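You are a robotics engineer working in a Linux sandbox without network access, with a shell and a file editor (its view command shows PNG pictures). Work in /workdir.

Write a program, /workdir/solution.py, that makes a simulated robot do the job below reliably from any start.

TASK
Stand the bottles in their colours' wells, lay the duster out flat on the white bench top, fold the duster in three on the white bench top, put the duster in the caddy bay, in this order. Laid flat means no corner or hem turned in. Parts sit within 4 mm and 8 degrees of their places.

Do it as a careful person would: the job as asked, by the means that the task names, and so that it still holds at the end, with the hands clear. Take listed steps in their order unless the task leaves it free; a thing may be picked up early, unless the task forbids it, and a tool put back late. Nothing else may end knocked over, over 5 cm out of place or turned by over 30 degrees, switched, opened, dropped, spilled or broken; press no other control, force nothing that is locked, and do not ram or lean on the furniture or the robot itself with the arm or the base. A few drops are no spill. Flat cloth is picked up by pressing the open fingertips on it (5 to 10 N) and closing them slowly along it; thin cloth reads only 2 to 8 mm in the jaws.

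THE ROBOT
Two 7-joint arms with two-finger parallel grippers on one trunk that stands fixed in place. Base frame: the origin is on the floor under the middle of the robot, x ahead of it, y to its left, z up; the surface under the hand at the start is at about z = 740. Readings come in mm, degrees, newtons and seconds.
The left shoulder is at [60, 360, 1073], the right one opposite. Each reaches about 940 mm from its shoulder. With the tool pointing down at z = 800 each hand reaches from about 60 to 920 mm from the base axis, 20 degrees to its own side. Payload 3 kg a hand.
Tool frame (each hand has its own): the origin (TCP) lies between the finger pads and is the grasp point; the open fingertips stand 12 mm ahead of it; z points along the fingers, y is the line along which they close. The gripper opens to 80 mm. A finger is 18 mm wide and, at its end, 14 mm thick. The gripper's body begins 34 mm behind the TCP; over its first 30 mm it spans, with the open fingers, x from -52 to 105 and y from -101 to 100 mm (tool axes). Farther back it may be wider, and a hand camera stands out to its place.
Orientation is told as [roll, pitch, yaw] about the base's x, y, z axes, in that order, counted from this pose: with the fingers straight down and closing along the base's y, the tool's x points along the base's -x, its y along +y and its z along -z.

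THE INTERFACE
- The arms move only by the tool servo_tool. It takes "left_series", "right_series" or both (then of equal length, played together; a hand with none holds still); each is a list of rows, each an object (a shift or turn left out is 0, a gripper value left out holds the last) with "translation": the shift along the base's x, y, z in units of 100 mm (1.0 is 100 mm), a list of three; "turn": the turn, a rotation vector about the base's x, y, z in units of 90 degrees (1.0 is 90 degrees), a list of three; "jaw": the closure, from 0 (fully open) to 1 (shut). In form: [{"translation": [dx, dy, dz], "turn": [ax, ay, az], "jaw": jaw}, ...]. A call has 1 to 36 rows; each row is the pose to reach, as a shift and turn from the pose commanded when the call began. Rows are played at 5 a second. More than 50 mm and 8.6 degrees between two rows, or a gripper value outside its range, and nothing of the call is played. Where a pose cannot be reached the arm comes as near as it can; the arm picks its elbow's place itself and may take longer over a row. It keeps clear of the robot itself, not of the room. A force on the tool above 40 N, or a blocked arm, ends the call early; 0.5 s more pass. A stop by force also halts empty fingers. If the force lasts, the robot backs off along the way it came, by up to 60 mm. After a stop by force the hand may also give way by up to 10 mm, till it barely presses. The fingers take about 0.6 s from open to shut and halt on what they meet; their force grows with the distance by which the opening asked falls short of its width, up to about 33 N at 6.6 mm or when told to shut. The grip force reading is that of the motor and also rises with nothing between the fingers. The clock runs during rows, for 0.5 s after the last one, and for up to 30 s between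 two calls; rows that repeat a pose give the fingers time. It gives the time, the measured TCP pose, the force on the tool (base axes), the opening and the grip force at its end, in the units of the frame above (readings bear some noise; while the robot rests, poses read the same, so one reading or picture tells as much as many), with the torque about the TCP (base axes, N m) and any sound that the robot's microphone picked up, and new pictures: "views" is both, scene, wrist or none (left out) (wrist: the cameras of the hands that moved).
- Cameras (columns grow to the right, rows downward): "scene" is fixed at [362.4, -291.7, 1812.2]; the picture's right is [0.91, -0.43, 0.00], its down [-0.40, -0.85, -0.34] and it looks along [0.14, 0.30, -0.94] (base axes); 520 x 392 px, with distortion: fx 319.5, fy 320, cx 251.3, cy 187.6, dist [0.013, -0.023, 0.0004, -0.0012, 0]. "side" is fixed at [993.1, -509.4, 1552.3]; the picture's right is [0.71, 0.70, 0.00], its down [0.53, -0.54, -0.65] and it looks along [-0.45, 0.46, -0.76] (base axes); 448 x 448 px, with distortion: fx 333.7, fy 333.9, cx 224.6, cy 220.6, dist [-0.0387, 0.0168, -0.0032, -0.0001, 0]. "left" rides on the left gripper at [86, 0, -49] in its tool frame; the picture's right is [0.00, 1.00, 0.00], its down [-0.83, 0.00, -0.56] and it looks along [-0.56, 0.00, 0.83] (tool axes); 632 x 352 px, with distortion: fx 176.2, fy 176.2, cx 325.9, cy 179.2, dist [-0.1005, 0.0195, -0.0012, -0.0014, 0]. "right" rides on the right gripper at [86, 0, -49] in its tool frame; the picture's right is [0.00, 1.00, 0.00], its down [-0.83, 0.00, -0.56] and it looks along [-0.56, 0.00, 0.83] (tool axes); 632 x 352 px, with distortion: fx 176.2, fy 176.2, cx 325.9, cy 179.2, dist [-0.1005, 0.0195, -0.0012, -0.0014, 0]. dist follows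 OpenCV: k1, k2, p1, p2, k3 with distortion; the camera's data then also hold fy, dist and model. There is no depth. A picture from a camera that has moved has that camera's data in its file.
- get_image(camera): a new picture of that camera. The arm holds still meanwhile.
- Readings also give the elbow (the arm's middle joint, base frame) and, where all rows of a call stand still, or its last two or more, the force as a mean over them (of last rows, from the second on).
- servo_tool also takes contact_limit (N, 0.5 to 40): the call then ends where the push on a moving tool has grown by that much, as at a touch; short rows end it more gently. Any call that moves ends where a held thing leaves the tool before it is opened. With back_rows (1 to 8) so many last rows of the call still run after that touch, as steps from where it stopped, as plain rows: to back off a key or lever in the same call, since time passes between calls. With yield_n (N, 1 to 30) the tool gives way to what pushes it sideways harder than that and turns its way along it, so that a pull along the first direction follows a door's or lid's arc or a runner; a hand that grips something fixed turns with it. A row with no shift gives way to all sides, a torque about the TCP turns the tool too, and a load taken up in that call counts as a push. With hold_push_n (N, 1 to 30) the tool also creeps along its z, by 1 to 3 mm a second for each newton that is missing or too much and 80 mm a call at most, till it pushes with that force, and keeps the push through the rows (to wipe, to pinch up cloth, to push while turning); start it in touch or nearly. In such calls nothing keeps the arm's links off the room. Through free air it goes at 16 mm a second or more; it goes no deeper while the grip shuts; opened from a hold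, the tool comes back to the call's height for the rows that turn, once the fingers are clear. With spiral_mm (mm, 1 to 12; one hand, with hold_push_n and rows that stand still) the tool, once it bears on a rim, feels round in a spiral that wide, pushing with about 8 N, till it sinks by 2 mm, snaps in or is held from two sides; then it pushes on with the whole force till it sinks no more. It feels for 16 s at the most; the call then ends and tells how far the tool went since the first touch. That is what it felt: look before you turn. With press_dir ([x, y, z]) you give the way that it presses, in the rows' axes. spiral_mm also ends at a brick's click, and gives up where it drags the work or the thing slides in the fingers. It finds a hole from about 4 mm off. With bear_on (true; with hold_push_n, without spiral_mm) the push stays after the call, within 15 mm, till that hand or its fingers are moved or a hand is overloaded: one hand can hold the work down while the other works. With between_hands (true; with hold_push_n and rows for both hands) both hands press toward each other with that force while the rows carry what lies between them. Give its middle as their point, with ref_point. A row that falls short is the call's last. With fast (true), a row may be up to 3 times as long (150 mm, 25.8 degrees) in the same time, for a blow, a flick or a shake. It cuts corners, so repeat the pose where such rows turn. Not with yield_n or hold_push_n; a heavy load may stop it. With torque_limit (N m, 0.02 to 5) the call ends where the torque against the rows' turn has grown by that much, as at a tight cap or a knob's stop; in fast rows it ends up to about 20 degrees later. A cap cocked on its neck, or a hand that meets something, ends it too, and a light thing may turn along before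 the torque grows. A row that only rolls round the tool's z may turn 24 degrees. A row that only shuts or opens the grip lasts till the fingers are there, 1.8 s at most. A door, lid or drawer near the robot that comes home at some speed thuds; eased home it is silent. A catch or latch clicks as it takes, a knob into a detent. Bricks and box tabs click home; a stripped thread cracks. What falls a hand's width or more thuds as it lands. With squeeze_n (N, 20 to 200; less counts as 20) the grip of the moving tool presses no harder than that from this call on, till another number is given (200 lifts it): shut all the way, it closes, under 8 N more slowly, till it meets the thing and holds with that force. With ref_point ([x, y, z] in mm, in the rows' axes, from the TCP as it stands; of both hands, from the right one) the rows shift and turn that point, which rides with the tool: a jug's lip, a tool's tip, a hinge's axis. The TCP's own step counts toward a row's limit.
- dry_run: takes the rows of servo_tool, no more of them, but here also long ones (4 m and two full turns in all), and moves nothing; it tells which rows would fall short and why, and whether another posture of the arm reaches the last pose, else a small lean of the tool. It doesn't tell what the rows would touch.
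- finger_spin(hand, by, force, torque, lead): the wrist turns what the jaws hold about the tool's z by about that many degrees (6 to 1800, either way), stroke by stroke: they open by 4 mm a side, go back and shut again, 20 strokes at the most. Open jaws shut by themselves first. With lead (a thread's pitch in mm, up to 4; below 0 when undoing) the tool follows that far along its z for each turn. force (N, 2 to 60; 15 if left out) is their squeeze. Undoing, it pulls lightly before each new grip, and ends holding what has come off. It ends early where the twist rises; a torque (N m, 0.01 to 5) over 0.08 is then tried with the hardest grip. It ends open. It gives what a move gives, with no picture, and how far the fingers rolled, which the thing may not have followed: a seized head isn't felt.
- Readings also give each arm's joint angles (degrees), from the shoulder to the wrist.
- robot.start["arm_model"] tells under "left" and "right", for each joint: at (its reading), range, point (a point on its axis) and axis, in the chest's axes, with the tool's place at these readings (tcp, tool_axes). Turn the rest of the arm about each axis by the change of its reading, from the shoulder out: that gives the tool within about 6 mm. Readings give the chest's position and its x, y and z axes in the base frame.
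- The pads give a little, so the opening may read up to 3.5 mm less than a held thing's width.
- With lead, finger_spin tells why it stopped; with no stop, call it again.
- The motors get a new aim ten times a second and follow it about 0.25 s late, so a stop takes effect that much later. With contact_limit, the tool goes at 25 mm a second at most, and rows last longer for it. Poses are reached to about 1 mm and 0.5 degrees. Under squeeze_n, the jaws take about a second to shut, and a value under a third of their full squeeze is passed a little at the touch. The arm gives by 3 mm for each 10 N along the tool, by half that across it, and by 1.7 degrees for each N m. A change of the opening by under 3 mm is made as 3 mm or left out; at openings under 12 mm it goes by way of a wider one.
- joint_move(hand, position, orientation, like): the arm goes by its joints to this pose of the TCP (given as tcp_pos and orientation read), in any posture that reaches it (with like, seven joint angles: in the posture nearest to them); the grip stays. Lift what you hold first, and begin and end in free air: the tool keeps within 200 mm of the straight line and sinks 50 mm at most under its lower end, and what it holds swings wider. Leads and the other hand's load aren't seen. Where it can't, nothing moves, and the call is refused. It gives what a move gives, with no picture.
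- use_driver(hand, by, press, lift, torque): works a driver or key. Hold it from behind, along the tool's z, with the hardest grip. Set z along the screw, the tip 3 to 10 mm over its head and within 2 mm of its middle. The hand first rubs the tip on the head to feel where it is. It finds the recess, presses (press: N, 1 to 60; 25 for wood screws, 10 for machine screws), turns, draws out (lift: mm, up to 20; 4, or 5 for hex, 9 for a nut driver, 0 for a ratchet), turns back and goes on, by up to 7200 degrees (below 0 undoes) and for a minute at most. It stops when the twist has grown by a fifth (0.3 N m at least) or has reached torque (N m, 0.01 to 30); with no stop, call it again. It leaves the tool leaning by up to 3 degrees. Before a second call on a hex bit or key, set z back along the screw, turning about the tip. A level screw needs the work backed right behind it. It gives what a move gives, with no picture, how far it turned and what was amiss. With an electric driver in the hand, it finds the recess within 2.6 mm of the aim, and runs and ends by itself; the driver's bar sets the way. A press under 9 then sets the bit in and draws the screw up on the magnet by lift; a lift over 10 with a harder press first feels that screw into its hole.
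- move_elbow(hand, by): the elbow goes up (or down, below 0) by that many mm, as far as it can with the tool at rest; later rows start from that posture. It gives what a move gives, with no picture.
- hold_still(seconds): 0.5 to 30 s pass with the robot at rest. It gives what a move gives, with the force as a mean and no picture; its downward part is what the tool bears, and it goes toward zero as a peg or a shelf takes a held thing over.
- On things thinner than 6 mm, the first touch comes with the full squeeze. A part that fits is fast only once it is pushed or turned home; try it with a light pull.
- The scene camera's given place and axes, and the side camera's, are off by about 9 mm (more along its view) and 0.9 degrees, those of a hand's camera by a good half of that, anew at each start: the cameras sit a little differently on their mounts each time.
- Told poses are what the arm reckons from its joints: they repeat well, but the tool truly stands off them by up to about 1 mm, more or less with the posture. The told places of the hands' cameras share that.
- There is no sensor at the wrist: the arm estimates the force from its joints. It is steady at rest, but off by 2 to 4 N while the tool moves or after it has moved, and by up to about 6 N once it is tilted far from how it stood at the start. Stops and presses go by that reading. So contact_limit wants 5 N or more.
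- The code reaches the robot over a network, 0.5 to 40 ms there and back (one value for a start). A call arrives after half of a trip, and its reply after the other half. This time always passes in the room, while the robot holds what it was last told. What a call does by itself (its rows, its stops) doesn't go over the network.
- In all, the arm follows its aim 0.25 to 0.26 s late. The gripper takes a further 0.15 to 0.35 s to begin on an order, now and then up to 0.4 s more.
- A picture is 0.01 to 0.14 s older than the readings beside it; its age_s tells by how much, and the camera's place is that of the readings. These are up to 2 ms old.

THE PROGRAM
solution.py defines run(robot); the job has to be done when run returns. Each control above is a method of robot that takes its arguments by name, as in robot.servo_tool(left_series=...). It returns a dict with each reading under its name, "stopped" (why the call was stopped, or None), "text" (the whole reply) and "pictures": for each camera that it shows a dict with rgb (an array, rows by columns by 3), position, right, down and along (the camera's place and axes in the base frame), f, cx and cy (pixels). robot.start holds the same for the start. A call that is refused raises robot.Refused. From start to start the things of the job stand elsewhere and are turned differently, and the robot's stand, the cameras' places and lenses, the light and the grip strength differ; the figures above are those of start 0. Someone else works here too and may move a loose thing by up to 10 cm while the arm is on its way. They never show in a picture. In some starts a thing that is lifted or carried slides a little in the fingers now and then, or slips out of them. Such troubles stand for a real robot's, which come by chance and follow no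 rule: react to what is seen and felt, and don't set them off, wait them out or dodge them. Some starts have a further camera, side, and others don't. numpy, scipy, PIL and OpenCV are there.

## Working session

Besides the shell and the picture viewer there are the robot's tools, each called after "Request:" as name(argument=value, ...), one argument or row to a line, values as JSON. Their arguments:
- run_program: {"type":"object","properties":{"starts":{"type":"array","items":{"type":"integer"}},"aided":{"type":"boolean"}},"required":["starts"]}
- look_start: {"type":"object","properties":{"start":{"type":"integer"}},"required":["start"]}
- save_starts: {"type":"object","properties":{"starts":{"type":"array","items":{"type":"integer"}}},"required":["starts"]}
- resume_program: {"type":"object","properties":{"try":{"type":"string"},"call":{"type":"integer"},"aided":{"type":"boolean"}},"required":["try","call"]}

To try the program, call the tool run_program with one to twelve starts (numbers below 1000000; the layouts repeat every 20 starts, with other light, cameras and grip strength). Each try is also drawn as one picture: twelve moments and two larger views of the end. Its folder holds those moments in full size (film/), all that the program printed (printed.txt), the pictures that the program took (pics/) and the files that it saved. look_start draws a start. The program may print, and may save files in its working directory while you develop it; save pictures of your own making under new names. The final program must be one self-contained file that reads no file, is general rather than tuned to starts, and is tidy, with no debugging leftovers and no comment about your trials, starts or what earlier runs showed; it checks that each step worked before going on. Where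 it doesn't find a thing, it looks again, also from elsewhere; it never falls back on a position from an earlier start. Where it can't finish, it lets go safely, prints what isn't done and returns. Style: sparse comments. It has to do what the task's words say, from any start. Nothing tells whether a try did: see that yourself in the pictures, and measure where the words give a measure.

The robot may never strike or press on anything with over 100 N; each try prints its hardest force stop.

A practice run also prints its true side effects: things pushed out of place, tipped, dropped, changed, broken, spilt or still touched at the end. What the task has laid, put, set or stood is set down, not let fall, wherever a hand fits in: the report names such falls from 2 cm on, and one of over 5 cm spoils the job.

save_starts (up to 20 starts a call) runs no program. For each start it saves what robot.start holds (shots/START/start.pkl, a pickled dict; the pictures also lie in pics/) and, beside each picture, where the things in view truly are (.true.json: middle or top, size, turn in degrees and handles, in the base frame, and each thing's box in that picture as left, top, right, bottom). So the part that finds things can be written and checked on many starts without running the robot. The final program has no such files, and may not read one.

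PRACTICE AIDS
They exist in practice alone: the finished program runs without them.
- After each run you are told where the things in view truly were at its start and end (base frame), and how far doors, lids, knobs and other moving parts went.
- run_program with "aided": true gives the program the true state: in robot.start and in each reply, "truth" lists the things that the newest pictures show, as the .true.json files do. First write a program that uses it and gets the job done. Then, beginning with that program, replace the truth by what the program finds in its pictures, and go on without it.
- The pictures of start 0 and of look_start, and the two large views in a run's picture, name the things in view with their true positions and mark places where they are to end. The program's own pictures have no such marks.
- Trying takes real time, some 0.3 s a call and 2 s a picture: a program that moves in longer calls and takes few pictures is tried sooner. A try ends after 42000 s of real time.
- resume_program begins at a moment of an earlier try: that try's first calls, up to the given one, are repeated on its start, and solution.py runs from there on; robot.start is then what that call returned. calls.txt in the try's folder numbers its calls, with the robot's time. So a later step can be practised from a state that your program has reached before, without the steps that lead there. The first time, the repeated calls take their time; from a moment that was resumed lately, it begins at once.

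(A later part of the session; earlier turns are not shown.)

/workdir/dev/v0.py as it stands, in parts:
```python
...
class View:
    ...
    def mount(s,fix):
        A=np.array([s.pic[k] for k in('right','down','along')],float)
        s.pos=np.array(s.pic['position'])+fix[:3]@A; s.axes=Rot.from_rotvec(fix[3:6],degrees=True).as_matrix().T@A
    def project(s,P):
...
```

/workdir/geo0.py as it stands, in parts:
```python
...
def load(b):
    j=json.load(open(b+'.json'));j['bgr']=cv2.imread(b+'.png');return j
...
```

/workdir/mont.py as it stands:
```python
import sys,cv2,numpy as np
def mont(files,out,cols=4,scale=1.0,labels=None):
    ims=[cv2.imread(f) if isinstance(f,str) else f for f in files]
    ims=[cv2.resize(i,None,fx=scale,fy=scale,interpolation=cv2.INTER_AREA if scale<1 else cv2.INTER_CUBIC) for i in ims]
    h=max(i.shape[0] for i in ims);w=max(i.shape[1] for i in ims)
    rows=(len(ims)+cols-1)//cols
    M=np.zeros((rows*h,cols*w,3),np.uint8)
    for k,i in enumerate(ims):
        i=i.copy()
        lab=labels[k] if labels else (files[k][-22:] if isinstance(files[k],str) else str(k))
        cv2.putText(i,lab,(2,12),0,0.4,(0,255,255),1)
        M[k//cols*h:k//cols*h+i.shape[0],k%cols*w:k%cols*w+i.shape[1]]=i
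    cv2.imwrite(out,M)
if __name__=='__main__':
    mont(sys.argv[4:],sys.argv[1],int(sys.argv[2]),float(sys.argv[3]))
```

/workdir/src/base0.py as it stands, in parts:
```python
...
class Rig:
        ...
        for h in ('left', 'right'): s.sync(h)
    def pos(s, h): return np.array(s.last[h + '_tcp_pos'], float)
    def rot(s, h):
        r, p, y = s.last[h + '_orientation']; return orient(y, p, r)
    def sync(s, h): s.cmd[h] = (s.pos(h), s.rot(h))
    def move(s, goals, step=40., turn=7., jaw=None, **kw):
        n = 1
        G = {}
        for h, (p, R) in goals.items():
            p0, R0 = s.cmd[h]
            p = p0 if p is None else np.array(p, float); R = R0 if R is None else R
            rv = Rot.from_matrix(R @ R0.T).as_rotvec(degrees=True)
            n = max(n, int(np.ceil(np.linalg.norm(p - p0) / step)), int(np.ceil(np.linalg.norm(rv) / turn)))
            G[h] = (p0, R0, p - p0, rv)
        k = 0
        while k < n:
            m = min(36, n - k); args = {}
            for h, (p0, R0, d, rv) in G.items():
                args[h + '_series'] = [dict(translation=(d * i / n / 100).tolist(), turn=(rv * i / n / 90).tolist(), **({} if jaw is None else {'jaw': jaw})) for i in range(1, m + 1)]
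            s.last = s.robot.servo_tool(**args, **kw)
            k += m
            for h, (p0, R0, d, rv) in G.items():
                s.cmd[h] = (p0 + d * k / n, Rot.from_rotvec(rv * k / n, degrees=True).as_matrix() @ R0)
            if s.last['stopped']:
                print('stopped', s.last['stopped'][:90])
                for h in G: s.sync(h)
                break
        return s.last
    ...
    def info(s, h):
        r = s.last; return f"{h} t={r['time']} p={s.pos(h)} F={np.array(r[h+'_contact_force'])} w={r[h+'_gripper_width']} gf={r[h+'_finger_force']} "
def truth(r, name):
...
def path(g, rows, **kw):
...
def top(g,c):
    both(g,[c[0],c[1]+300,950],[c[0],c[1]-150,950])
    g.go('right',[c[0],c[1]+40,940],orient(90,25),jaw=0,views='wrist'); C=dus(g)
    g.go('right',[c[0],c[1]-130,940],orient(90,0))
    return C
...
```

```bash
cd /workdir && cat > src/a_motion.py <<'EOF'
"""Stands the bottles in their wells, lays the duster flat, folds it in three and puts it in the caddy bay.

A pose is (x, y, z, yaw, pitch, roll) of a tool point in the base frame, in mm and degrees.
"""
import itertools

import cv2
import numpy as np
from scipy import ndimage
from scipy.optimize import least_squares
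from scipy.sparse.csgraph import dijkstra
from scipy.spatial.transform import Rotation

HANDS = ('left', 'right')
OTHER = {'left': 'right', 'right': 'left'}
SHOULDER = {'left': np.array([60.0, 360.0]), 'right': np.array([60.0, -360.0])}
MIDDLE_YAW = {'left': -50.0, 'right': 75.0}
PARK = {'left': (400, 480, 1080, 0, 0, 0), 'right': (400, -440, 1080, 0, 0, 0)}
PADS = np.array([[0.4, -44.8, 1.1], [0.4, 44.8, 1.1]])
BENCH = 740.0
TRAVEL_Z = 1080.0

HUES = {'red': 2, 'yellow': 48, 'green': 138, 'blue': 220}
# Bottle sections: bottom height and radius, top height and radius, whether coloured.
BOTTLE = ((1, 22.5, 43, 23.0, 1), (43, 23.3, 88, 23.3, 0), (88, 23.0, 104, 23.0, 1), (104, 23.0, 122, 11.0, 1),
          (122, 13.5, 141, 13.5, 0), (141, 6.0, 156, 6.0, 0))
BOTTLE_RADIUS, CAP_HEIGHT = 23.5, 132.0
CADDY_HALF, CADDY_TOP, CADDY_FLOOR = np.array([160.0, 112.5]), 794.0, 744.0
WELL_RADIUS, WELL_PITCH, WELL_ROW = 31.5, 77.0, -73.5
BAY_ROW, BAY_HALF = 37.0, np.array([155.0, 70.0])


class Failed(Exception):
    """A step that cannot be finished."""


def unit(v):
    return np.asarray(v, float) / max(np.linalg.norm(v), 1e-9)


def heading(v):
    return np.degrees(np.arctan2(v[1], v[0]))


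def toward(degrees):
    return np.array([np.cos(np.radians(degrees)), np.sin(np.radians(degrees))])


def across(v):
    return np.array([-v[1], v[0]])


def at_height(xy, z):
    xy = np.asarray(xy, float)
    return np.concatenate([xy[..., :2], np.full(xy.shape[:-1] + (1,), z)], -1)


def pose(xy, z, yaw=0.0, pitch=0.0, roll=0.0):
    return np.array([xy[0], xy[1], z, yaw, pitch, roll], float)


def tool_axes(p):
    return Rotation.from_euler('ZYX', p[3:], degrees=True).as_matrix() @ np.diag([-1.0, 1.0, -1.0])


def wrist_yaw(hand, yaw):
    return (yaw - MIDDLE_YAW[hand] + 180) % 360 - 180 + MIDDLE_YAW[hand]


class Arms:
    """Moves the hands through poses and keeps the latest readings."""

    def __init__(self, robot):
        self.robot, self.now = robot, robot.start

    def pose(self, hand):
        roll, pitch, yaw = self.now[hand + '_orientation']
        return np.array([*self.now[hand + '_tcp_pos'], wrist_yaw(hand, yaw), pitch, roll], float)

    def raised(self, hand, z):
        p = self.pose(hand)
        return pose(p, z, *p[3:])

    def width(self, hand):
        return self.now[hand + '_gripper_width']

    def force(self, hand):
        return np.array(self.now[hand + '_contact_force'], float)

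    def series(self, hand, poses, opening=None):
        start = self.pose(hand)
        jaw = {} if opening is None else {'jaw': 1 - opening / 80}
        turns = [Rotation.from_matrix(tool_axes(p) @ tool_axes(start).T).as_rotvec(degrees=True) for p in poses]
        return [{'translation': ((p[:3] - start[:3]) / 100).tolist(), 'turn': (turn / 90).tolist(), **jaw}
                for p, turn in zip(poses, turns)]

    def subdivide(self, ways, step, turn):
        """Rows (row, hand, pose) that take the hands through their waypoints together."""
        marks = np.array([[self.pose(hand), *np.atleast_2d(way)] for hand, way in ways.items()]).swapaxes(0, 1)
        rows = []
        for a, b, limit in zip(marks, marks[1:], np.broadcast_to(step, len(marks) - 1)):
            shift, swing = np.linalg.norm((b - a).reshape(-1, 2, 3), axis=2).max(0)
            rows += list(np.linspace(a, b, 1 + int(np.ceil(max(shift / limit, swing / turn, 0.1))))[1:])
        return np.array(rows)

    def reaches(self, ways):
        rows = self.subdivide(ways, 250, 45)
        series = {hand + '_series': self.series(hand, rows[:, k]) for k, hand in enumerate(ways)}
        try:
            return not any('short' in key for key in self.robot.dry_run(**series))
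        except self.robot.Refused:
            return False

    def move(self, ways, step=45.0, turn=7.5, opening=None, rest=0, views='none', **options):
        """Plays the waypoints of one or both hands; tells whether they got to the end."""
        rows = self.subdivide(ways, step, turn)
        rows = np.concatenate([rows] + [rows[-1:]] * rest)
        while len(rows):
            small_turn = np.abs(rows[:36, :, 3:] - rows[0, :, 3:]).sum(2).max(1) < 160
            part, rows = np.split(rows, [int(np.cumprod(small_turn).sum())])
            series = {hand + '_series': self.series(hand, part[:, k], opening) for k, hand in enumerate(ways)}
            self.now = self.robot.servo_tool(**series, views='none' if len(rows) else views, **options)
            missed = max(np.linalg.norm(self.pose(hand)[:3] - part[-1, k, :3]) for k, hand in enumerate(ways))
            if self.now['stopped'] or missed > 4.5:
                return False
        return True

    def stay(self, hands, rows=1, opening=None, **options):
        row = {} if opening is None else {'jaw': 1 - opening / 80}
        self.now = self.robot.servo_tool(**{hand + '_series': [row] * rows for hand in hands}, **options)

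    def park(self, *hands):
        away = [hand for hand in hands if np.abs(self.pose(hand) - PARK[hand]).max() > 10]
        if away:
            self.move({hand: [self.raised(hand, max(self.pose(hand)[2], 1030)), PARK[hand]] for hand in away})
EOF
cat > src/b_vision.py <<'EOF'


CIRCLE = toward(np.arange(0, 360, 10)).T


def ramp(value, low, high):
    return np.clip((value - low) / (high - low), 0, 1)


def blur(image, sigma):
    return cv2.GaussianBlur(np.asarray(image, np.float32), (0, 0), sigma)


def known_mean(layers, least=1):
    """Mean over the layers that aren't NaN; NaN where there are too few."""
    count = np.isfinite(layers).sum(0)
    return np.where(count >= least, np.nansum(layers, 0) / np.maximum(count, 1), np.nan)


class Grid:
    """Square cells over a part of the bench; rows run along x and columns along y."""

    def __init__(self, low, high, cell):
        self.low, self.cell = np.array(low, float), cell
        self.xy = np.stack(np.meshgrid(*(np.arange(a, b, cell) for a, b in zip(low, high)), indexing='ij'), -1)

    def read(self, layer, xy):
        index = np.clip(np.round((xy - self.low) / self.cell).astype(int), 0, np.array(layer.shape) - 1)
        return layer[index[..., 0], index[..., 1]]

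    def around(self, layer, offsets):
        """At each cell, the mean of the layer at these offsets from it."""
        cells = np.round(np.asarray(offsets) / self.cell).astype(int)
        reach = np.abs(cells).max()
        kernel = np.zeros((2 * reach + 1,) * 2, np.float32)
        np.add.at(kernel, tuple((cells + reach).T), 1 / len(cells))
        seen = cv2.filter2D(np.isfinite(layer).astype(np.float32), -1, kernel)
        total = cv2.filter2D(np.nan_to_num(layer).astype(np.float32), -1, kernel)
        return np.where(seen > 0.6, total / np.maximum(seen, 0.6), np.nan)

    def peaks(self, score, count):
        score = np.nan_to_num(score, nan=-9)
        tops = np.argwhere((score == ndimage.maximum_filter(score, int(50 / self.cell))) & (score > 0))
        return sorted(((score[i, j], self.xy[i, j]) for i, j in tops), key=lambda top: -top[0])[:count]


WORKSPACE = Grid((140, -780), (1100, 720), 4.0)


class View:
    """A hand camera's picture, balanced on the white bench, with layers that are NaN behind the fingers."""

    def __init__(self, picture, hand_pose, opening, mount):
        self.picture, self.hand_pose = picture, hand_pose
        self.remount(mount)
        rgb = picture['rgb'].astype(np.float32)
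        grey = cv2.blur(rgb, (5, 5))[:230:4, ::4].reshape(-1, 3)
        grey = grey[np.argsort(grey.min(1))][int(0.8 * len(grey)):int(0.97 * len(grey))]
        self.hue, self.saturation, self.value = cv2.split(
            cv2.cvtColor(blur(rgb / np.median(grey, 0), 0.6), cv2.COLOR_RGB2HSV))
        self.hidden = np.zeros(rgb.shape[:2], np.float32)
        self.hidden[300:] = np.nan
        for side in (-1, 1):
            finger = [(x, side * (opening / 2 + y), z) for x in (-12, 12)
                      for y, z in ((-2, 15), (17, 15), (-2, -14), (12, -34), (50, -34))]
            cv2.fillConvexPoly(self.hidden, cv2.convexHull(self.project(self.on_tool(finger)).astype(np.int32)), np.nan)

    def remount(self, mount):
        """Corrects the told camera pose by a shift and a turn in its own axes."""
        told = np.array([self.picture[axis] for axis in ('right', 'down', 'along')], float)
        self.position = self.picture['position'] + mount[:3] @ told
        self.axes = Rotation.from_rotvec(mount[3:], degrees=True).as_matrix().T @ told

    def on_tool(self, points):
        return self.hand_pose[:3] + np.asarray(points) @ tool_axes(self.hand_pose).T

    def project(self, points):
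        p = self.picture
        local = (np.asarray(points, float) - self.position) @ self.axes.T
        x, y = (np.clip(local[..., k] / np.maximum(local[..., 2], 1), -3, 3) for k in (0, 1))
        k1, k2, p1, p2, k3 = p['dist']
        r = x * x + y * y
        scale = 1 + r * (k1 + r * (k2 + r * k3))
        return np.stack([p['f'] * (x * scale + 2 * p1 * x * y + p2 * (r + 2 * x * x)) + p['cx'],
                         p['fy'] * (y * scale + p1 * (r + 2 * y * y) + 2 * p2 * x * y) + p['cy']], -1)

    def sample(self, layer, points):
        uv = self.project(points).astype(np.float32)
        return cv2.remap(layer, uv[..., 0], uv[..., 1], cv2.INTER_LINEAR, borderValue=np.nan)

    def near_hue(self, name):
        return ramp(np.abs((self.hue - HUES[name] + 180) % 360 - 180), 28, 20) + self.hidden

    def colour(self, name):
        return self.near_hue(name) * ramp(self.saturation, 0.15, 0.55) * ramp(self.saturation * self.value, 0.04, 0.1)

    def chroma(self, name):
        return self.near_hue(name) * self.saturation * self.value

    def white(self):
        return ramp(self.value * (1 - self.saturation), 0.35, 0.6) + self.hidden

    def dark(self):
        return ramp(self.value, 0.65, 0.4) * ramp(self.saturation * self.value, 0.2, 0.1) + self.hidden


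def find_pads(views):
    """Pixels of the two open finger pads: the blobs that are dark in all of a camera's pictures."""
    corner = np.array([170, 200])
    patch = np.max([view.value for view in views], 0)[corner[1]:320, corner[0]:480]
    low, high = np.percentile(patch, (3, 50))
    for level in (0.25, 0.2, 0.15, 0.1):
        dark = ndimage.binary_opening(patch < low + level * (high - low), np.ones((5, 5)))
        _, _, stats, middles = cv2.connectedComponentsWithStats(dark.astype(np.uint8))
        pair = 1 + np.argsort(-stats[1:, 4])[:2]
        if len(pair) == 2 and 500 < stats[pair[1], 4] and stats[pair[0], 4] < 1.15 * stats[pair[1], 4]:
            return middles[pair[np.argsort(middles[pair, 0])]] + corner
    return None


def mount_error(view, pads, mount):
    view.remount(mount)
    return np.r_[(view.project(view.on_tool(PADS)) - pads).ravel() / 0.4, mount / (4, 4, 7, 0.35, 0.35, 0.35)]


def rim_points(centre, radius=WELL_RADIUS):
    return at_height(centre + CIRCLE * radius, CADDY_TOP)


def rim_edges(view, colour, centre, span):
    """Where the colour falls off outward round a well: which rim points show it, their pixels and normals."""
    radii = WELL_RADIUS + np.arange(-span, span, 0.25)
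    points = np.stack([rim_points(centre, radius) for radius in radii], 1)
    fall = -ndimage.gaussian_filter1d(view.sample(view.chroma(colour), points), 2, axis=1, order=1)
    steepest = np.nan_to_num(fall).argmax(1)
    good = (fall.max(1) > 0.004) & (steepest > 1) & (steepest < len(radii) - 2)
    ring = view.project(rim_points(centre))
    normal = across((np.roll(ring, 1, 0) - np.roll(ring, -1, 0)).T).T
    normal /= np.linalg.norm(normal, axis=1, keepdims=True) + 1e-9
    return good, view.project(points[np.arange(len(points)), steepest]), normal


def rim_error(view, centre, edges):
    good, pixels, normal = edges
    return ((view.project(rim_points(centre)) - pixels) * normal).sum(1)[good]


def fit_well(view, colour, centre):
    for span in (8, 4, 3):
        edges = rim_edges(view, colour, centre, span)
        if edges[0].sum() < 14:
            return None
        fit = least_squares(lambda c: rim_error(view, c, edges), centre, loss='soft_l1', f_scale=0.4)
        centre = fit.x
    return centre if (np.abs(fit.fun) < 1).sum() >= 14 else None


def fit_mount(views, pads, mount, wells):
    """Refines a camera's mount and the wells together, from views of them at several turns of the wrist."""
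    def error(x):
        errors = [3 * mount_error(view, pads, x[:6]) / np.sqrt(len(views)) for view in views]
        return np.concatenate(errors + [rim_error(view, x[6 + 2 * k:8 + 2 * k], found) for view, k, found in edges])

    state, edges = np.concatenate([mount, *wells.values()]), []
    for span in (8, 4, 3):
        error(state)
        edges = [(view, k, rim_edges(view, colour, state[6 + 2 * k:8 + 2 * k], span))
                 for view in views for k, colour in enumerate(wells)]
        state = least_squares(error, state, loss='soft_l1', f_scale=0.7).x
    return state[:6], dict(zip(wells, state[6:].reshape(-1, 2)))


def paint(view, solids, box):
    """Draws convex solids (points, shade), the last one in front, into a box of the view's pixels."""
    low, high = box
    canvas = np.zeros(4 * (high - low)[::-1], np.uint8)
    for points, shade in solids:
        fine = (view.project(points) - low + 0.5) * 4 - 0.5
        cv2.fillConvexPoly(canvas, cv2.convexHull(np.round(fine * 8).astype(np.int32)), 255 * shade, cv2.LINE_8, 3)
    return cv2.resize(canvas, None, fx=0.25, fy=0.25, interpolation=cv2.INTER_AREA) / np.float32(255)


def match(views, layers, shape, leeway, blurs=(3, 2, 1)):
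    """Fits shape(view, change) to a layer of each view; gives the change and how well each view agrees."""
    def patches(margin):
        for view, layer in zip(views, layers):
            pixels = view.project(np.concatenate([points for points, _ in shape(view, change)]))
            low = np.maximum(pixels.min(0) - margin, 0).astype(int)
            high = np.minimum(pixels.max(0) + margin, layer.shape[::-1]).astype(int)
            if (high - low).min() > margin + 4:
                yield view, (low, high), layer[low[1]:high[1], low[0]:high[0]]

    def error(x):
        misfit = [blur(np.nan_to_num(blur(paint(view, shape(view, x), box), 0.8) - seen), sigma).ravel()
                  for view, box, seen in parts]
        return np.concatenate(misfit + [x[free] / leeway[free]])

    leeway = np.array(leeway, float)
    free, change = leeway > 0, np.zeros(len(leeway))
    for sigma in blurs:
        parts = list(patches(8 + 3 * sigma))
        for _ in range(4):
            slopes = np.array([error(change + d) - error(change - d) for d in np.eye(len(free))[free] * sigma / 2])
            step = np.linalg.lstsq(slopes.T, error(change), rcond=None)[0]
            change[free] -= sigma * np.clip(step, -4, 4)
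            if np.abs(step).max() < 0.15:
                break
    agreement = []
    for view, box, seen in patches(8):
        drawn = paint(view, shape(view, change), box)
        inside, fringe = seen[drawn > 0.9], seen[(drawn < 0.05) & (blur(drawn, 2.5) > 0.03)]
        if np.isfinite(inside).sum() > max(0.4 * len(inside), 20) and np.isfinite(fringe).any():
            agreement.append(np.nanmean(inside) - np.nanmean(fringe))
    return change, agreement


class Bottle:
    """A bottle's colour, the middle of its cap and its axis from foot to cap."""

    def __init__(self, colour, cap, axis=(0, 0, 1), quality=0.0):
        self.colour, self.cap, self.axis, self.quality = colour, np.array(cap, float), unit(axis), quality

    def at(self, height):
        return self.cap + (height - CAP_HEIGHT) * self.axis

    def upright(self):
        return self.axis[2] > 0.94

    def sideways(self):
        first = unit(np.cross(self.axis, (1, 0, 0) if self.axis[2] > 0.7 else (0, 0, 1)))
        return np.array([first, np.cross(first, self.axis)])

    def changed(self, change):
        return Bottle(self.colour, self.cap + change[:3], self.axis + change[3:] @ self.sideways() / CAP_HEIGHT)

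    def solids(self, view):
        ring = CIRCLE @ self.sideways()
        eye = (view.position - self.at(0)) @ self.axis
        return [(np.vstack([self.at(low) + r0 * ring, self.at(high) + r1 * ring]), coloured)
                for low, r0, high, r1, coloured in sorted(BOTTLE, key=lambda s: -abs((s[0] + s[2]) / 2 - eye))]

    def fitted(self, views, leeway, blurs=(3, 2, 1)):
        """The bottle as the views show it; leeway is for the cap's x, y, z and the foot's swing, in mm."""
        change, agreement = match(views, [view.colour(self.colour) for view in views],
                                  lambda view, x: self.changed(x).solids(view), leeway, blurs)
        bottle = self.changed(change)
        bottle.quality = sum(sorted(agreement)[-3:]) / min(len(views), 3)
        return bottle


def standing_guesses(views, colour, grid):
    scores = []
    for view in views:
        shoulder = view.sample(view.colour(colour), at_height(grid.xy, BENCH + 105))
        cap = view.sample(view.white(), at_height(grid.xy, BENCH + 140))
        scores.append(grid.around(shoulder, 18 * CIRCLE) - 0.6 * grid.around(shoulder, 42 * CIRCLE) + cap - 1)
    return [Bottle(colour, at_height(xy, BENCH + CAP_HEIGHT))
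            for _, xy in grid.peaks(known_mean(scores, min(2, len(views))), 2)]


def lying_guesses(views, colour, grid):
    found = []
    for z in (BENCH + 26, BENCH + 52, CADDY_TOP + 24):
        layer = known_mean([view.sample(view.colour(colour), at_height(grid.xy, z)) for view in views], 2)
        for azimuth in range(0, 360, 15):
            frame = np.array([toward(azimuth), toward(azimuth + 90)])
            bands = [(s - CAP_HEIGHT, t) for s in (10, 22, 34, 94, 102, 110) for t in (-12, 0, 12)]
            blank = [(s - CAP_HEIGHT, t) for s in (-14, 56, 66, 76, 134) for t in (-8, 8)]
            blank += [(s - CAP_HEIGHT, t) for s in (22, 102) for t in (-40, 40)]
            score = grid.around(layer, bands @ frame) - grid.around(layer, blank @ frame)
            found += [(top, Bottle(colour, at_height(xy, z), (*frame[0], 0))) for top, xy in grid.peaks(score, 1)]
    return [bottle for _, bottle in sorted(found, key=lambda guess: -guess[0])[:4]]


def find_bottle(views, colour, grid=WORKSPACE):
    fits = [guess.fitted(views, (20, 20, 0, 0, 0), (2, 1)) for guess in standing_guesses(views, colour, grid)]
    if len(views) > 1 and not any(fit.quality > 0.75 for fit in fits):
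        fits += [guess.fitted(views, (30, 30, 20, 40, 30)) for guess in lying_guesses(views, colour, grid)]
    return max((fit for fit in fits if fit.quality > 0.45), key=lambda fit: fit.quality, default=None)


def find_wells(views):
    """The four coloured rims that stand in a row, or None."""
    grid, candidates = WORKSPACE, []
    points = at_height(grid.xy, CADDY_TOP)
    for colour in HUES:
        layers = [view.sample(view.chroma(colour), points) for view in views]
        rim = [grid.around(layer, 28 * CIRCLE) - (grid.around(layer, 38 * CIRCLE) + grid.around(layer, 14 * CIRCLE)) / 2
               for layer in layers]
        candidates.append([xy for _, xy in grid.peaks(known_mean(rim, 2), 4)])
    for row in itertools.product(*candidates):
        gaps = sorted(np.linalg.norm(a - b) for a, b in itertools.combinations(row, 2))
        if np.abs(gaps - WELL_PITCH * np.array([1, 1, 1, 2, 2, 3])).max() < 12:
            return dict(zip(HUES, row))
    return None


class Caddy:
    """The caddy's middle, its axes (along the wells, toward the bay) and each well's place in them."""

    def __init__(self, wells, views):
        row = np.array(list(wells.values()))
        along = np.linalg.svd(row - row.mean(0))[2][0]
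        along *= np.sign(along[0])

        def darkness(side):
            points = at_height([row + side * (BAY_ROW - WELL_ROW)], CADDY_FLOOR)
            return np.nansum([view.sample(view.dark(), points) for view in views])

        self.axes = np.array([along, max((across(along), -across(along)), key=darkness)])
        self.middle = row.mean(0) - WELL_ROW * self.axes[1]
        self.wells = {colour: self.local(xy) for colour, xy in wells.items()}

    def local(self, xy):
        return (np.asarray(xy)[..., :2] - self.middle) @ self.axes.T

    def place(self, local):
        return self.middle + np.asarray(local) @ self.axes

    def well(self, colour):
        return self.place(self.wells[colour])

    def distance(self, xy):
        return np.linalg.norm(np.maximum(np.abs(self.local(xy)) - CADDY_HALF, 0), axis=-1)


def find_edge(views):
    """The x of the bench's front edge."""
    grid = WORKSPACE
    bright = known_mean([view.sample(np.minimum(view.value, 1) + view.hidden, at_height(grid.xy, BENCH))
                         for view in views])
    rise = np.median(np.nan_to_num(bright[4:] - bright[:-4])[:, np.abs(grid.xy[0, :, 1]) < 450], axis=1)
    return grid.xy[ndimage.gaussian_filter1d(rise, 1).argmax() + 2, 0, 0] if rise.max() > 0.1 else None


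def find_leaflet(views, edge):
    """Corners of the footprint of the leaning leaflet, on whose plane all views show the same print, or None."""
    width, depth, height = 420.0, 193.0, 265.0
    rise, side = np.meshgrid(np.arange(15, 200, 6.0), np.arange(-600, 600, 6.0), indexing='ij')
    layers = [blur(view.value, 1) - blur(view.value, 5) + view.hidden for view in views]

    def shared_print(x, turn):
        xy = (x, 0) + side[..., None] * toward(turn + 90) + rise[..., None] * depth / height * toward(turn)
        seen = np.array([view.sample(layer, np.dstack([xy, BENCH + rise])) for view, layer in zip(views, layers)])
        seen = np.clip(np.nan_to_num(seen), -0.1, 0.1)
        window = ndimage.uniform_filter1d((seen.sum(0) ** 2 - 1.5 * (seen ** 2).sum(0)).sum(0), int(width / 6) - 10)
        window = ndimage.gaussian_filter1d(window, 6)
        return window.max(), x, turn, side[0, window.argmax()]

    _, x, turn, _ = max(shared_print(x, turn) for x in edge + np.arange(250, 700, 12) for turn in range(-24, 25, 6))
    score, x, turn, offset = max(shared_print(x + dx, turn + dt) for dx in range(-12, 13, 4) for dt in range(-4, 5, 2))
    if score < 0.0:
        return None
    corners = [(0, offset - width / 2), (depth, offset - width / 2), (depth, offset + width / 2), (0, offset + width / 2)]
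    return (x, 0) + corners @ np.array([toward(turn), toward(turn + 90)]), score
EOF
cat > dev/lib.py <<'EOF'
import sys,glob,json,pickle,time,os
sys.path.insert(0,'/workdir')
exec(''.join(open(f).read() for f in sorted(glob.glob('/workdir/src/[a-z]_*.py'))))
from mont import mont
np.set_printoptions(precision=2,suppress=True,linewidth=190)
_s=pickle.load(open('/workdir/shots/3/start.pkl','rb'))
def _mount():
    ts=[];Ms=[]
    for i in range(20):
        s=pickle.load(open(f'/workdir/shots/{i}/start.pkl','rb'))
        for h in HANDS:
            r,p,y=s[h+'_orientation']; R=tool_axes(np.r_[0,0,0,y,p,r]); pc=s['pictures'][h]
            ts.append((pc['position']-np.array(s[h+'_tcp_pos']))@R); Ms.append(np.array([pc[k] for k in('right','down','along')])@R)
    return np.mean(ts,0),np.mean(Ms,0)
MT,MA=_mount()
def loadpic(f):
    j=json.load(open(f[:-4]+'.json')); j['rgb']=cv2.imread(f)[...,::-1].copy(); j['position']=np.array(j['position']); return j
def hand_pose(pc):
    A=np.array([pc[k] for k in('right','down','along')]); R=A.T@MA
    return np.r_[pc['position']-R@MT, Rotation.from_matrix(R@np.diag([-1.,1,-1])).as_euler('ZYX',degrees=True)]
def files(run,h): return sorted(glob.glob(f'/workdir/runs/{run}/pics/*_{h}.png'))
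def view(f,m=np.zeros(6),opening=80):
    pc=loadpic(f); return View(pc,hand_pose(pc),opening,m)
def views(run,h):
    V=[view(f) for f in files(run,h)]; pads=find_pads(V[:4])
    m=least_squares(lambda m:mount_error(V[0],pads,m),np.zeros(6)).x
    return [view(f,m) for f in files(run,h)],pads,m
NAMES=dict(blue='glass cleaner bottle',red='bath cleaner bottle',yellow='wood polish bottle',green='air freshener bottle')
EOF
cat > dev/t1.py <<'EOF'
from lib import *
print(MT,MA, np.array([[-44.82,42.3,90.77],[44.8,41.58,88.72]])@MA+MT)
C=pickle.load(open('cal.pkl','rb'))
for st in range(20,30):
    run=f'019_start{st}'; T=pickle.load(open(f'/workdir/runs/{run}/truth2.pkl','rb')); t0=time.time()
    L,_,ml=views(run,'left'); R,pads,mr=views(run,'right'); S=L[1:4]+R[1:4]
    w=find_wells(R[1:4]); m,w2=fit_mount([R[4],R[5],R[7]],pads,mr,w); cad=Caddy(w2,R[1:4]); t1=time.time()
    e=find_edge(S); lf,sc=find_leaflet(S,e); t2=time.time()
    tl=T['caddy leaflet']
    print(st,'mount',m-C[st][0][:6],'caddy',cad.middle-T['caddy']['centre'][:2],[round(float(x[0]),1) for x in cad.wells.values()],'edge',e-T['caddy']['centre'][0]+195,'leaf',lf.mean(0)-tl['centre'][:2],round(heading(lf[1]-lf[0])-90-tl['yaw']),round(sc,2))
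    o=[]
    for c in HUES:
        b=find_bottle(S,c); o.append(None if b is None else np.r_[b.cap[:2]-T[NAMES[c]]['centre'][:2],b.quality])
    print('   ',*o,'t',round(t1-t0,1),round(t2-t1,1),round(time.time()-t2,1))
EOF
cd dev && python t1.py
```

```text
[ 86.12   0.04 -49.51] [[ 0.    1.    0.  ]
 [-0.83  0.   -0.56]
 [-0.56 -0.    0.83]] [[  0.09 -44.77   1.75]
 [  1.84  44.85   0.47]]
20 mount [ 0.45  1.39  0.27  0.34 -0.34  0.31] caddy [ 1.24 -0.18] [38.9, -38.9, -116.4, 116.4] edge -12.0 leaf [ -95.5 -413. ] -5 0.31
    [ 4.02 -0.31  0.78] [-269.13 -942.27    0.57] [2.6  0.12 0.58] [-0.38  1.45  0.75] t 1.2 0.7 7.7
21 mount [-0.39  0.94 -0.18  0.26  0.03  0.07] caddy [ 0.06 -0.14] [38.8, -38.7, -116.1, 116.0] edge -16.0 leaf [-4.   58.15] 0 0.39
    [-1.39  1.74  0.75] [-0.55  1.45  0.76] None [-1.64  1.81  0.72] t 1.1 0.8 11.7
22 mount [-0.69  0.51 -0.19  0.11  0.19  0.02] caddy [-0.09  0.34] [38.8, -38.7, -116.3, 116.2] edge -10.0 leaf [-19.61  22.35] -1 0.59
    [-1.5   2.37  0.61] [-1.66  2.71  0.82] [-202.61 -814.54    0.53] [  31.3  -796.72    0.7 ] t 1.0 0.6 10.8
23 mount [-0.59  0.64  0.24  0.3   0.13 -0.01] caddy [-0.76  0.03] [38.7, -38.5, -115.8, 115.6] edge -6.0 leaf [-7.31 -9.57] -1 0.59
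    [2.32 0.03 0.81] [ 1.33 -0.97  0.85] [ 4.11 -0.36  0.59] [2.31 1.09 0.8 ] t 0.9 0.6 4.4
24 mount [-0.55  0.11 -0.14  0.03  0.13 -0.11] caddy [-0.34  0.25] [38.7, -38.7, -115.9, 115.9] edge -12.0 leaf [-121.11 -346.3 ] 3 0.31
    [ 0.13 -0.93  0.78] [ 1.51 -0.47  0.8 ] [1.09 2.92 0.54] [-1.18  0.32  0.74] t 1.0 0.6 7.8
25 mount [-1.36  0.63  0.35  0.25  0.27  0.08] caddy [-0.45 -0.36] [38.7, -38.7, -115.8, 115.8] edge -12.0 leaf [-187.5 -204. ] -6 0.36
    [3.19 2.86 0.73] [4.53 2.49 0.73] [1.12 4.49 0.56] None t 1.0 0.6 14.5Traceback (most recent call last):
  File "/workdir/dev/t1.py", line 9, in <module>
    tl=T['caddy leaflet']
       ~^^^^^^^^^^^^^^^^^
KeyError: 'caddy leaflet'
```

```bash
cd /workdir/dev && cat >> lib.py <<'EOF'
def truth(st):
    T={}
    for f in glob.glob(f'/workdir/shots/{st%20}/pics/*.true.json'): T.update({t['name']:t for t in json.load(open(f))['things']})
    return T
EOF
cat > t2.py <<'EOF'
from lib import *
ims=[];S={c:[] for c in list(HUES)+['duster','bench']}
for st in range(20,30):
    run=f'019_start{st}'; T=truth(st); L,_,ml=views(run,'left')
    for v in L[2:]:
        for c in HUES:
            P=np.array(T[NAMES[c]]['centre']); d=unit(v.position[:2]-P[:2]); Q=np.array([[[*(P[:2]+d*22),840],[*(P[:2]+d*23),760]]])
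            S[c]+=list(np.array([v.sample(l+v.hidden,Q)[0] for l in((v.hue+90)%360-90,v.saturation,v.value)]).T)
        Q=np.array(T['duster']['centre'])+np.random.randn(1,30,3)*[20,20,0]
        S['duster']+=list(np.array([v.sample(l+v.hidden,Q)[0] for l in((v.hue+90)%360-90,v.saturation,v.value)]).T)
    if st in(20,21,22,25):
        v=L[2]; ims+=[v.picture['rgb'][...,::-1]]+[(np.nan_to_num(np.dstack([v.colour(c) for c in cs]),nan=.3)*255).astype(np.uint8) for cs in(('blue','green','red'),('yellow',)*3)]
for c,a in S.items():
    if a: print(c,np.nanpercentile(a,[10,25,50,75,90],axis=0).T.ravel())
mont(ims,'/workdir/v/a.png',3,0.9)
EOF
python t2.py
```

```text
red [2.23 3.02 3.89 4.89 6.02 0.27 0.44 0.57 0.67 0.69 0.52 0.57 0.63 0.7  0.78]
yellow [42.43 43.61 44.53 45.07 45.64  0.32  0.54  0.65  0.73  0.76  0.55  0.63  0.7   0.8   0.88]
green [116.66 127.16 130.18 132.27 134.02   0.14   0.24   0.36   0.45   0.49   0.35   0.4    0.46   0.57   0.66]
blue [218.08 219.69 220.76 222.33 223.8    0.17   0.39   0.5    0.6    0.63   0.47   0.51   0.56   0.62   0.68]
duster [3.08 3.54 3.99 4.48 5.36 0.65 0.67 0.69 0.71 0.73 0.56 0.67 0.77 0.84 0.89]
```

View /workdir/v/a.png

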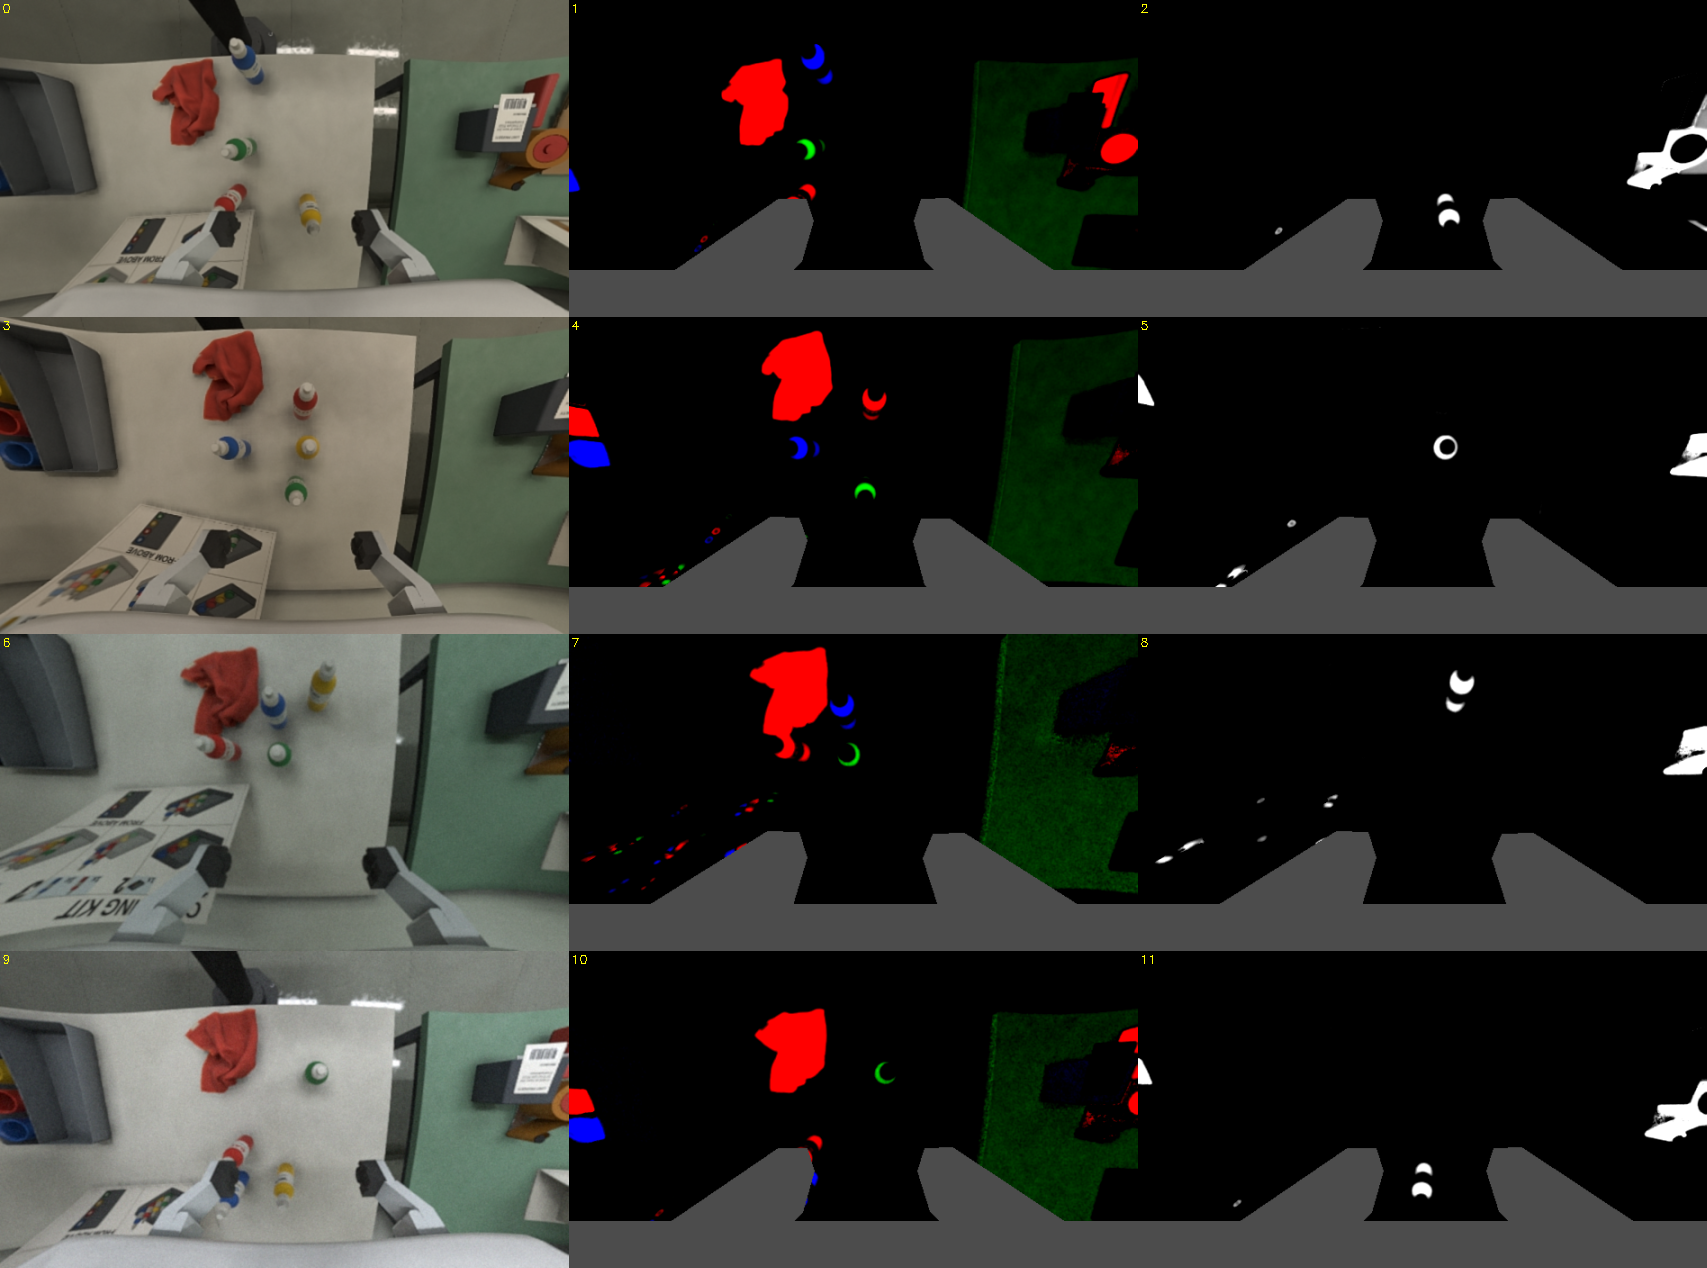

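```bash
cd /workdir && python - <<'EOF'
import re
p='src/a_motion.py'; s=open(p).read()
s=s.replace("HUES = {'red': 2, 'yellow': 48, 'green': 138, 'blue': 220}","HUES = {'red': 4, 'yellow': 45, 'green': 132, 'blue': 221}\nSATURATIONS = {'red': 0.68, 'yellow': 0.78, 'green': 0.46, 'blue': 0.6}")
s=s.replace("PADS = np.array([[0.4, -44.8, 1.1], [0.4, 44.8, 1.1]])","PADS = np.array([[1.0, -44.8, 1.1], [1.0, 44.8, 1.1]])")
open(p,'w').write(s)
p='src/b_vision.py'; s=open(p).read()
s=s.replace("180), 28, 20)","180), 24, 16)")
s=s.replace("return self.near_hue(name) * ramp(self.saturation, 0.15, 0.55) * ramp(self.saturation * self.value, 0.04, 0.1)","return self.near_hue(name) * ramp(self.saturation / SATURATIONS[name], 0.12, 0.88) * ramp(self.value, 0.1, 0.2)")
s=s.replace("for x in (-12, 12)\n                      for y, z in ((-2, 15), (17, 15), (-2, -14), (12, -34), (50, -34))]","for x in (-11, 11)\n                      for y, z in ((-1, 14), (15, 14), (-1, -13), (12, -34), (38, -34))]")
open(p,'w').write(s)
EOF
cat > dev/t3.py <<'EOF'
from lib import *
import lib
D=[]
for st in range(20,30):
    run=f'019_start{st}'; T=truth(st); L,_,ml=views(run,'left')
    for v in L[4:8]:
        c=min(HUES,key=lambda c:np.linalg.norm(v.hand_pose[:2]-T[NAMES[c]]['centre'][:2])); b=Bottle(c,[*T[NAMES[c]]['centre'][:2],872]); D.append((v,b,v.colour(c),st,1))
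        for c2 in HUES:
            b=Bottle(c2,[*T[NAMES[c2]]['centre'][:2],872]); u=v.project([b.at(0),b.at(150)])
            if c2 not in(c,'red') and u.min()>20 and u[:,0].max()<600 and u[:,1].max()<225: D.append((v,b,v.colour(c2),st,0))
def setm(q):
    r0,r,l0,l1,s0,sm,rm,c0,rc,r1=q
    lib.BOTTLE=((0,r0,4,r,1),(4,r,l0,r,1),(l0,r+.3,l1,r+.3,0),(l1,r,s0,r,1),(s0,r,sm,rm,1),(sm,rm,c0,r1,1),(c0,rc,141,rc,0),(141,6,156,6,0))
def err(q):
    setm(q); o=[]
    for v,b,lay,st,k in D:
        u=v.project([b.at(0),b.at(140)]); lo=np.maximum(u.min(0)-40,0).astype(int); hi=np.minimum(u.max(0)+40,[632,352]).astype(int)
        o.append(np.nan_to_num(blur(paint(v,b.solids(v),(lo,hi)),1)-lay[lo[1]:hi[1],lo[0]:hi[0]]).ravel())
    return np.concatenate(o)
q=np.array([21,23,43,88,104,113,19,122,13.5,11.]); D0=list(D)
for it in range(8):
    J=np.array([err(q+d*.5)-err(q-d*.5) for d in np.eye(len(q))]).T; e=err(q); q=q-np.clip(np.linalg.solve(J.T@J+np.eye(len(q))*2,J.T@e),-3,3); print(q,(e**2).sum())
    setm(q)
    if it in(3,5): D=[(v,b if k else b.fitted([v],(3,3,0,0,0),(1,)),l,st,k) for v,b,l,st,k in D]
for st in range(20,30):
    print(st,*[np.r_[(f:=b.fitted([v],(20,20,0,0,0))).cap[:2]-b.cap[:2],f.quality] for v,b,l,s,k in D0 if k and s==st])
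EOF
cd dev && time python t3.py
```

```text
[ 21.29  22.43  44.05  90.15 105.18 112.6   18.13 124.52  13.5   10.93] 15482.062
[ 21.11  22.37  45.64  93.15 104.84 112.2   17.35 126.35  13.64  10.02] 9469.524
[ 21.01  22.46  46.89  96.12 104.36 112.03  16.89 126.72  13.69   9.38] 6283.6
[ 21.19  22.57  47.7   97.51 103.97 112.15  16.7  126.73  13.68   8.87] 4829.166
[ 21.42  22.64  47.98  97.75 103.87 112.15  16.38 126.72  13.68   8.41] 4154.178
[ 21.16  22.67  48.13  97.83 103.8  112.21  16.28 126.72  13.68   8.05] 4139.3604
[ 21.71  22.66  48.13  97.82 103.84 112.25  16.23 126.75  13.7    7.74] 4145.036
[ 21.09  22.73  48.32  98.01 103.65 112.35  16.24 126.74  13.69   7.39] 4139.51
20 [0.28 0.04 0.89] [-0.25  0.45  0.87] [-0.25  2.1   0.88] [1.7  0.3  0.87]
21 [-1.63 -0.01  0.9 ] [-0.15  0.12  0.86] [-0.37  0.25  0.88] [-0.49 -0.76  0.88]
22 [ 0.07 -0.16  0.89] [-0.75  0.53  0.85] [ 0.7  -1.27  0.85] [-0.29 -0.1   0.86]
23 [0.38 1.   0.88] [1.   0.75 0.85] [ 0.82 -1.01  0.87] [1.07 1.2  0.85]
24 [-0.71 -0.24  0.89] [-1.38  0.12  0.84] [-0.08  0.95  0.87] [-0.92  0.28  0.87]
25 [-0.51 -0.24  0.89] [ 0.07 -0.01  0.86] [ 0.19 -0.67  0.87] [0.51 0.52 0.84]
26 [0.39 0.41 0.88] [ 0.11 -0.21  0.86] [ 0.24 -0.6   0.87] [ 1.59 -0.38  0.86]
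27 [ 1.13 -0.57  0.87] [ 0.54 -0.73  0.85] [-0.79 -1.26  0.86] [ 1.83 -0.34  0.86]
28 [-1.3   0.2   0.87] [-1.25 -0.36  0.86] [0.42 0.31 0.86] [-1.41 -0.86  0.85]
29 [0.64 0.44 0.89] [0.54 0.27 0.86] [0.07 0.02 0.87] [0.13 0.56 0.89]
real	0m9.908s
user	0m10.592s
sys	0m0.382s
```

```bash
cd /workdir && python - <<'EOF'
import re
p='src/a_motion.py'; s=open(p).read()
a=s.index('BOTTLE = ('); b=s.index('CADDY_HALF,')
s=s[:a]+'''BOTTLE = ((0.5, 22.4, 48, 22.6, 1), (48, 23.0, 98, 23.0, 0), (98, 22.6, 104, 22.6, 1), (104, 22.6, 118, 11.5, 1),
          (118, 11.0, 127, 11.0, 1), (126.8, 13.7, 143, 13.7, 0), (143, 6.0, 156, 6.0, 0))
BOTTLE_RADIUS, CAP_HEIGHT = 23.0, 135.0
'''+s[b:]
s=s.replace("31.5, 77.0, -73.5","31.5, 77.3, -73.5")
open(p,'w').write(s)
p='src/b_vision.py'; s=open(p).read()
a=s.index('def standing_guesses'); b=s.index('def lying_guesses')
s=s[:a]+'''def standing_guesses(views, colour, grid):
    scores = []
    for view in views:
        near = view.position[:2] - grid.xy
        near /= np.linalg.norm(near, axis=-1, keepdims=True) + 1e-9
        side = near[..., ::-1] * (-1, 1)

        def probe(layer, *spots):
            return np.mean([view.sample(layer, at_height(grid.xy + a * near + b * side, BENCH + z))
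                            for a, b, z in spots], 0)

        own = view.colour(colour)
        shoulder = probe(own, (20, 0, 107), (6, 18, 108), (6, -18, 108))
        cap, beside = probe(view.white(), (0, 0, 143)), probe(own, (0, 34, 104), (0, -34, 104))
        scores.append(shoulder * (0.3 + 0.7 * cap) * (1 - 0.7 * beside))
    return [Bottle(colour, at_height(xy, BENCH + CAP_HEIGHT))
            for _, xy in grid.peaks(known_mean(scores, min(2, len(views))) - 0.2, 3)]


'''+s[b:]
s=s.replace("for s in (10, 22, 34, 94, 102, 110) for t in (-12, 0, 12)","for s in (10, 24, 38, 102, 106, 110) for t in (-12, 0, 12)").replace("(-14, 56, 66, 76, 134)","(-14, 58, 72, 86, 136)")
a=s.index('def find_edge');
s=s[:a]+'''def find_edge(views):
    """The x of the bench's front edge, as the views from over the bench show it."""
    grid = WORKSPACE
    over = sorted(views, key=lambda view: -view.position[0])[:2]
    bright = known_mean([view.sample(np.minimum(view.value, 1) + view.hidden, at_height(grid.xy, BENCH))
                         for view in over])
    rise = np.median(np.nan_to_num(bright[4:] - bright[:-4])[:, np.abs(grid.xy[0, :, 1]) < 450], axis=1)
    return grid.xy[ndimage.gaussian_filter1d(rise, 1).argmax() + 2, 0, 0] if rise.max() > 0.1 else None


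def find_leaflet(views, edge, caddy):
    """Corners of the footprint of the leaning leaflet, on whose plane all views show the same print, or None."""
    width, depth, height = 420.0, 193.0, 265.0
    rise, side = np.meshgrid(np.arange(15, 200, 6.0), np.arange(-600, 600, 6.0), indexing='ij')
    layers = [blur(view.value, 1) - blur(view.value, 5) + view.hidden for view in views]

    def shared_print(x, turn):
        xy = (x, 0) + side[..., None] * toward(turn + 90) + rise[..., None] * depth / height * toward(turn)
        seen = np.array([view.sample(layer, np.dstack([xy, BENCH + rise])) for view, layer in zip(views, layers)])
        seen = np.clip(np.nan_to_num(seen), -0.1, 0.1) * (caddy.distance(xy) > 25)
        window = ndimage.uniform_filter1d((seen.sum(0) ** 2 - 1.3 * (seen ** 2).sum(0)).sum(0), int(width / 6) - 10)
        window = ndimage.gaussian_filter1d(window, 6)
        return window.max(), x, turn, side[0, window.argmax()]

    _, x, turn, _ = max(shared_print(x, turn) for x in edge + np.arange(280, 700, 12) for turn in range(-24, 25, 6))
    score, x, turn, offset = max(shared_print(x + dx, turn + dt) for dx in range(-12, 13, 4) for dt in range(-4, 5, 2))
    if score < 0.0:
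        return None
    corners = [(0, -width / 2), (depth, -width / 2), (depth, width / 2), (0, width / 2)] + np.array([0, offset])
    return (x, 0) + corners @ np.array([toward(turn), toward(turn + 90)]), score
'''
open(p,'w').write(s)
p='dev/t1.py'; s=open(p).read()
s=s.replace("pickle.load(open(f'/workdir/runs/{run}/truth2.pkl','rb'))","truth(st)").replace("find_leaflet(S,e)","find_leaflet(S,e,cad)")
open(p,'w').write(s)
EOF
cd dev && python t1.py
```

```text
[ 86.12   0.04 -49.51] [[ 0.    1.    0.  ]
 [-0.83  0.   -0.56]
 [-0.56 -0.    0.83]] [[  0.09 -44.77   1.75]
 [  1.84  44.85   0.47]]
20 mount [ 0.38  0.68  0.18  0.14 -0.32  0.29] caddy [ 1.22 -0.2 ] [38.8, -38.9, -116.3, 116.5] edge -8.0 leaf [ -30.86 -583.83] 7 0.11
    [ 0.64 -3.03  0.86] [ 0.53 -1.15  0.86] [ 0.6  -2.29  0.85] [-0.51 -1.09  0.89] t 1.2 0.7 1.9
21 mount [-0.36  0.3  -0.19  0.08  0.03  0.03] caddy [ 0.07 -0.15] [38.7, -38.8, -116.0, 116.0] edge -16.0 leaf [-8.09 46.33] 0 0.52
    [-2.41  0.66  0.81] [-2.18 -0.05  0.85] [-2.78 -0.27  0.74] [-3.51 -0.1   0.88] t 1.0 0.7 5.6Traceback (most recent call last):
  File "/workdir/dev/t1.py", line 8, in <module>
    e=find_edge(S); lf,sc=find_leaflet(S,e,cad); t2=time.time()
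                          ~~~~~~~~~~~~^^^^^^^^^
  File "<string>", line 496, in find_leaflet
TypeError: unsupported operand type(s) for +: 'NoneType' and 'int'
```

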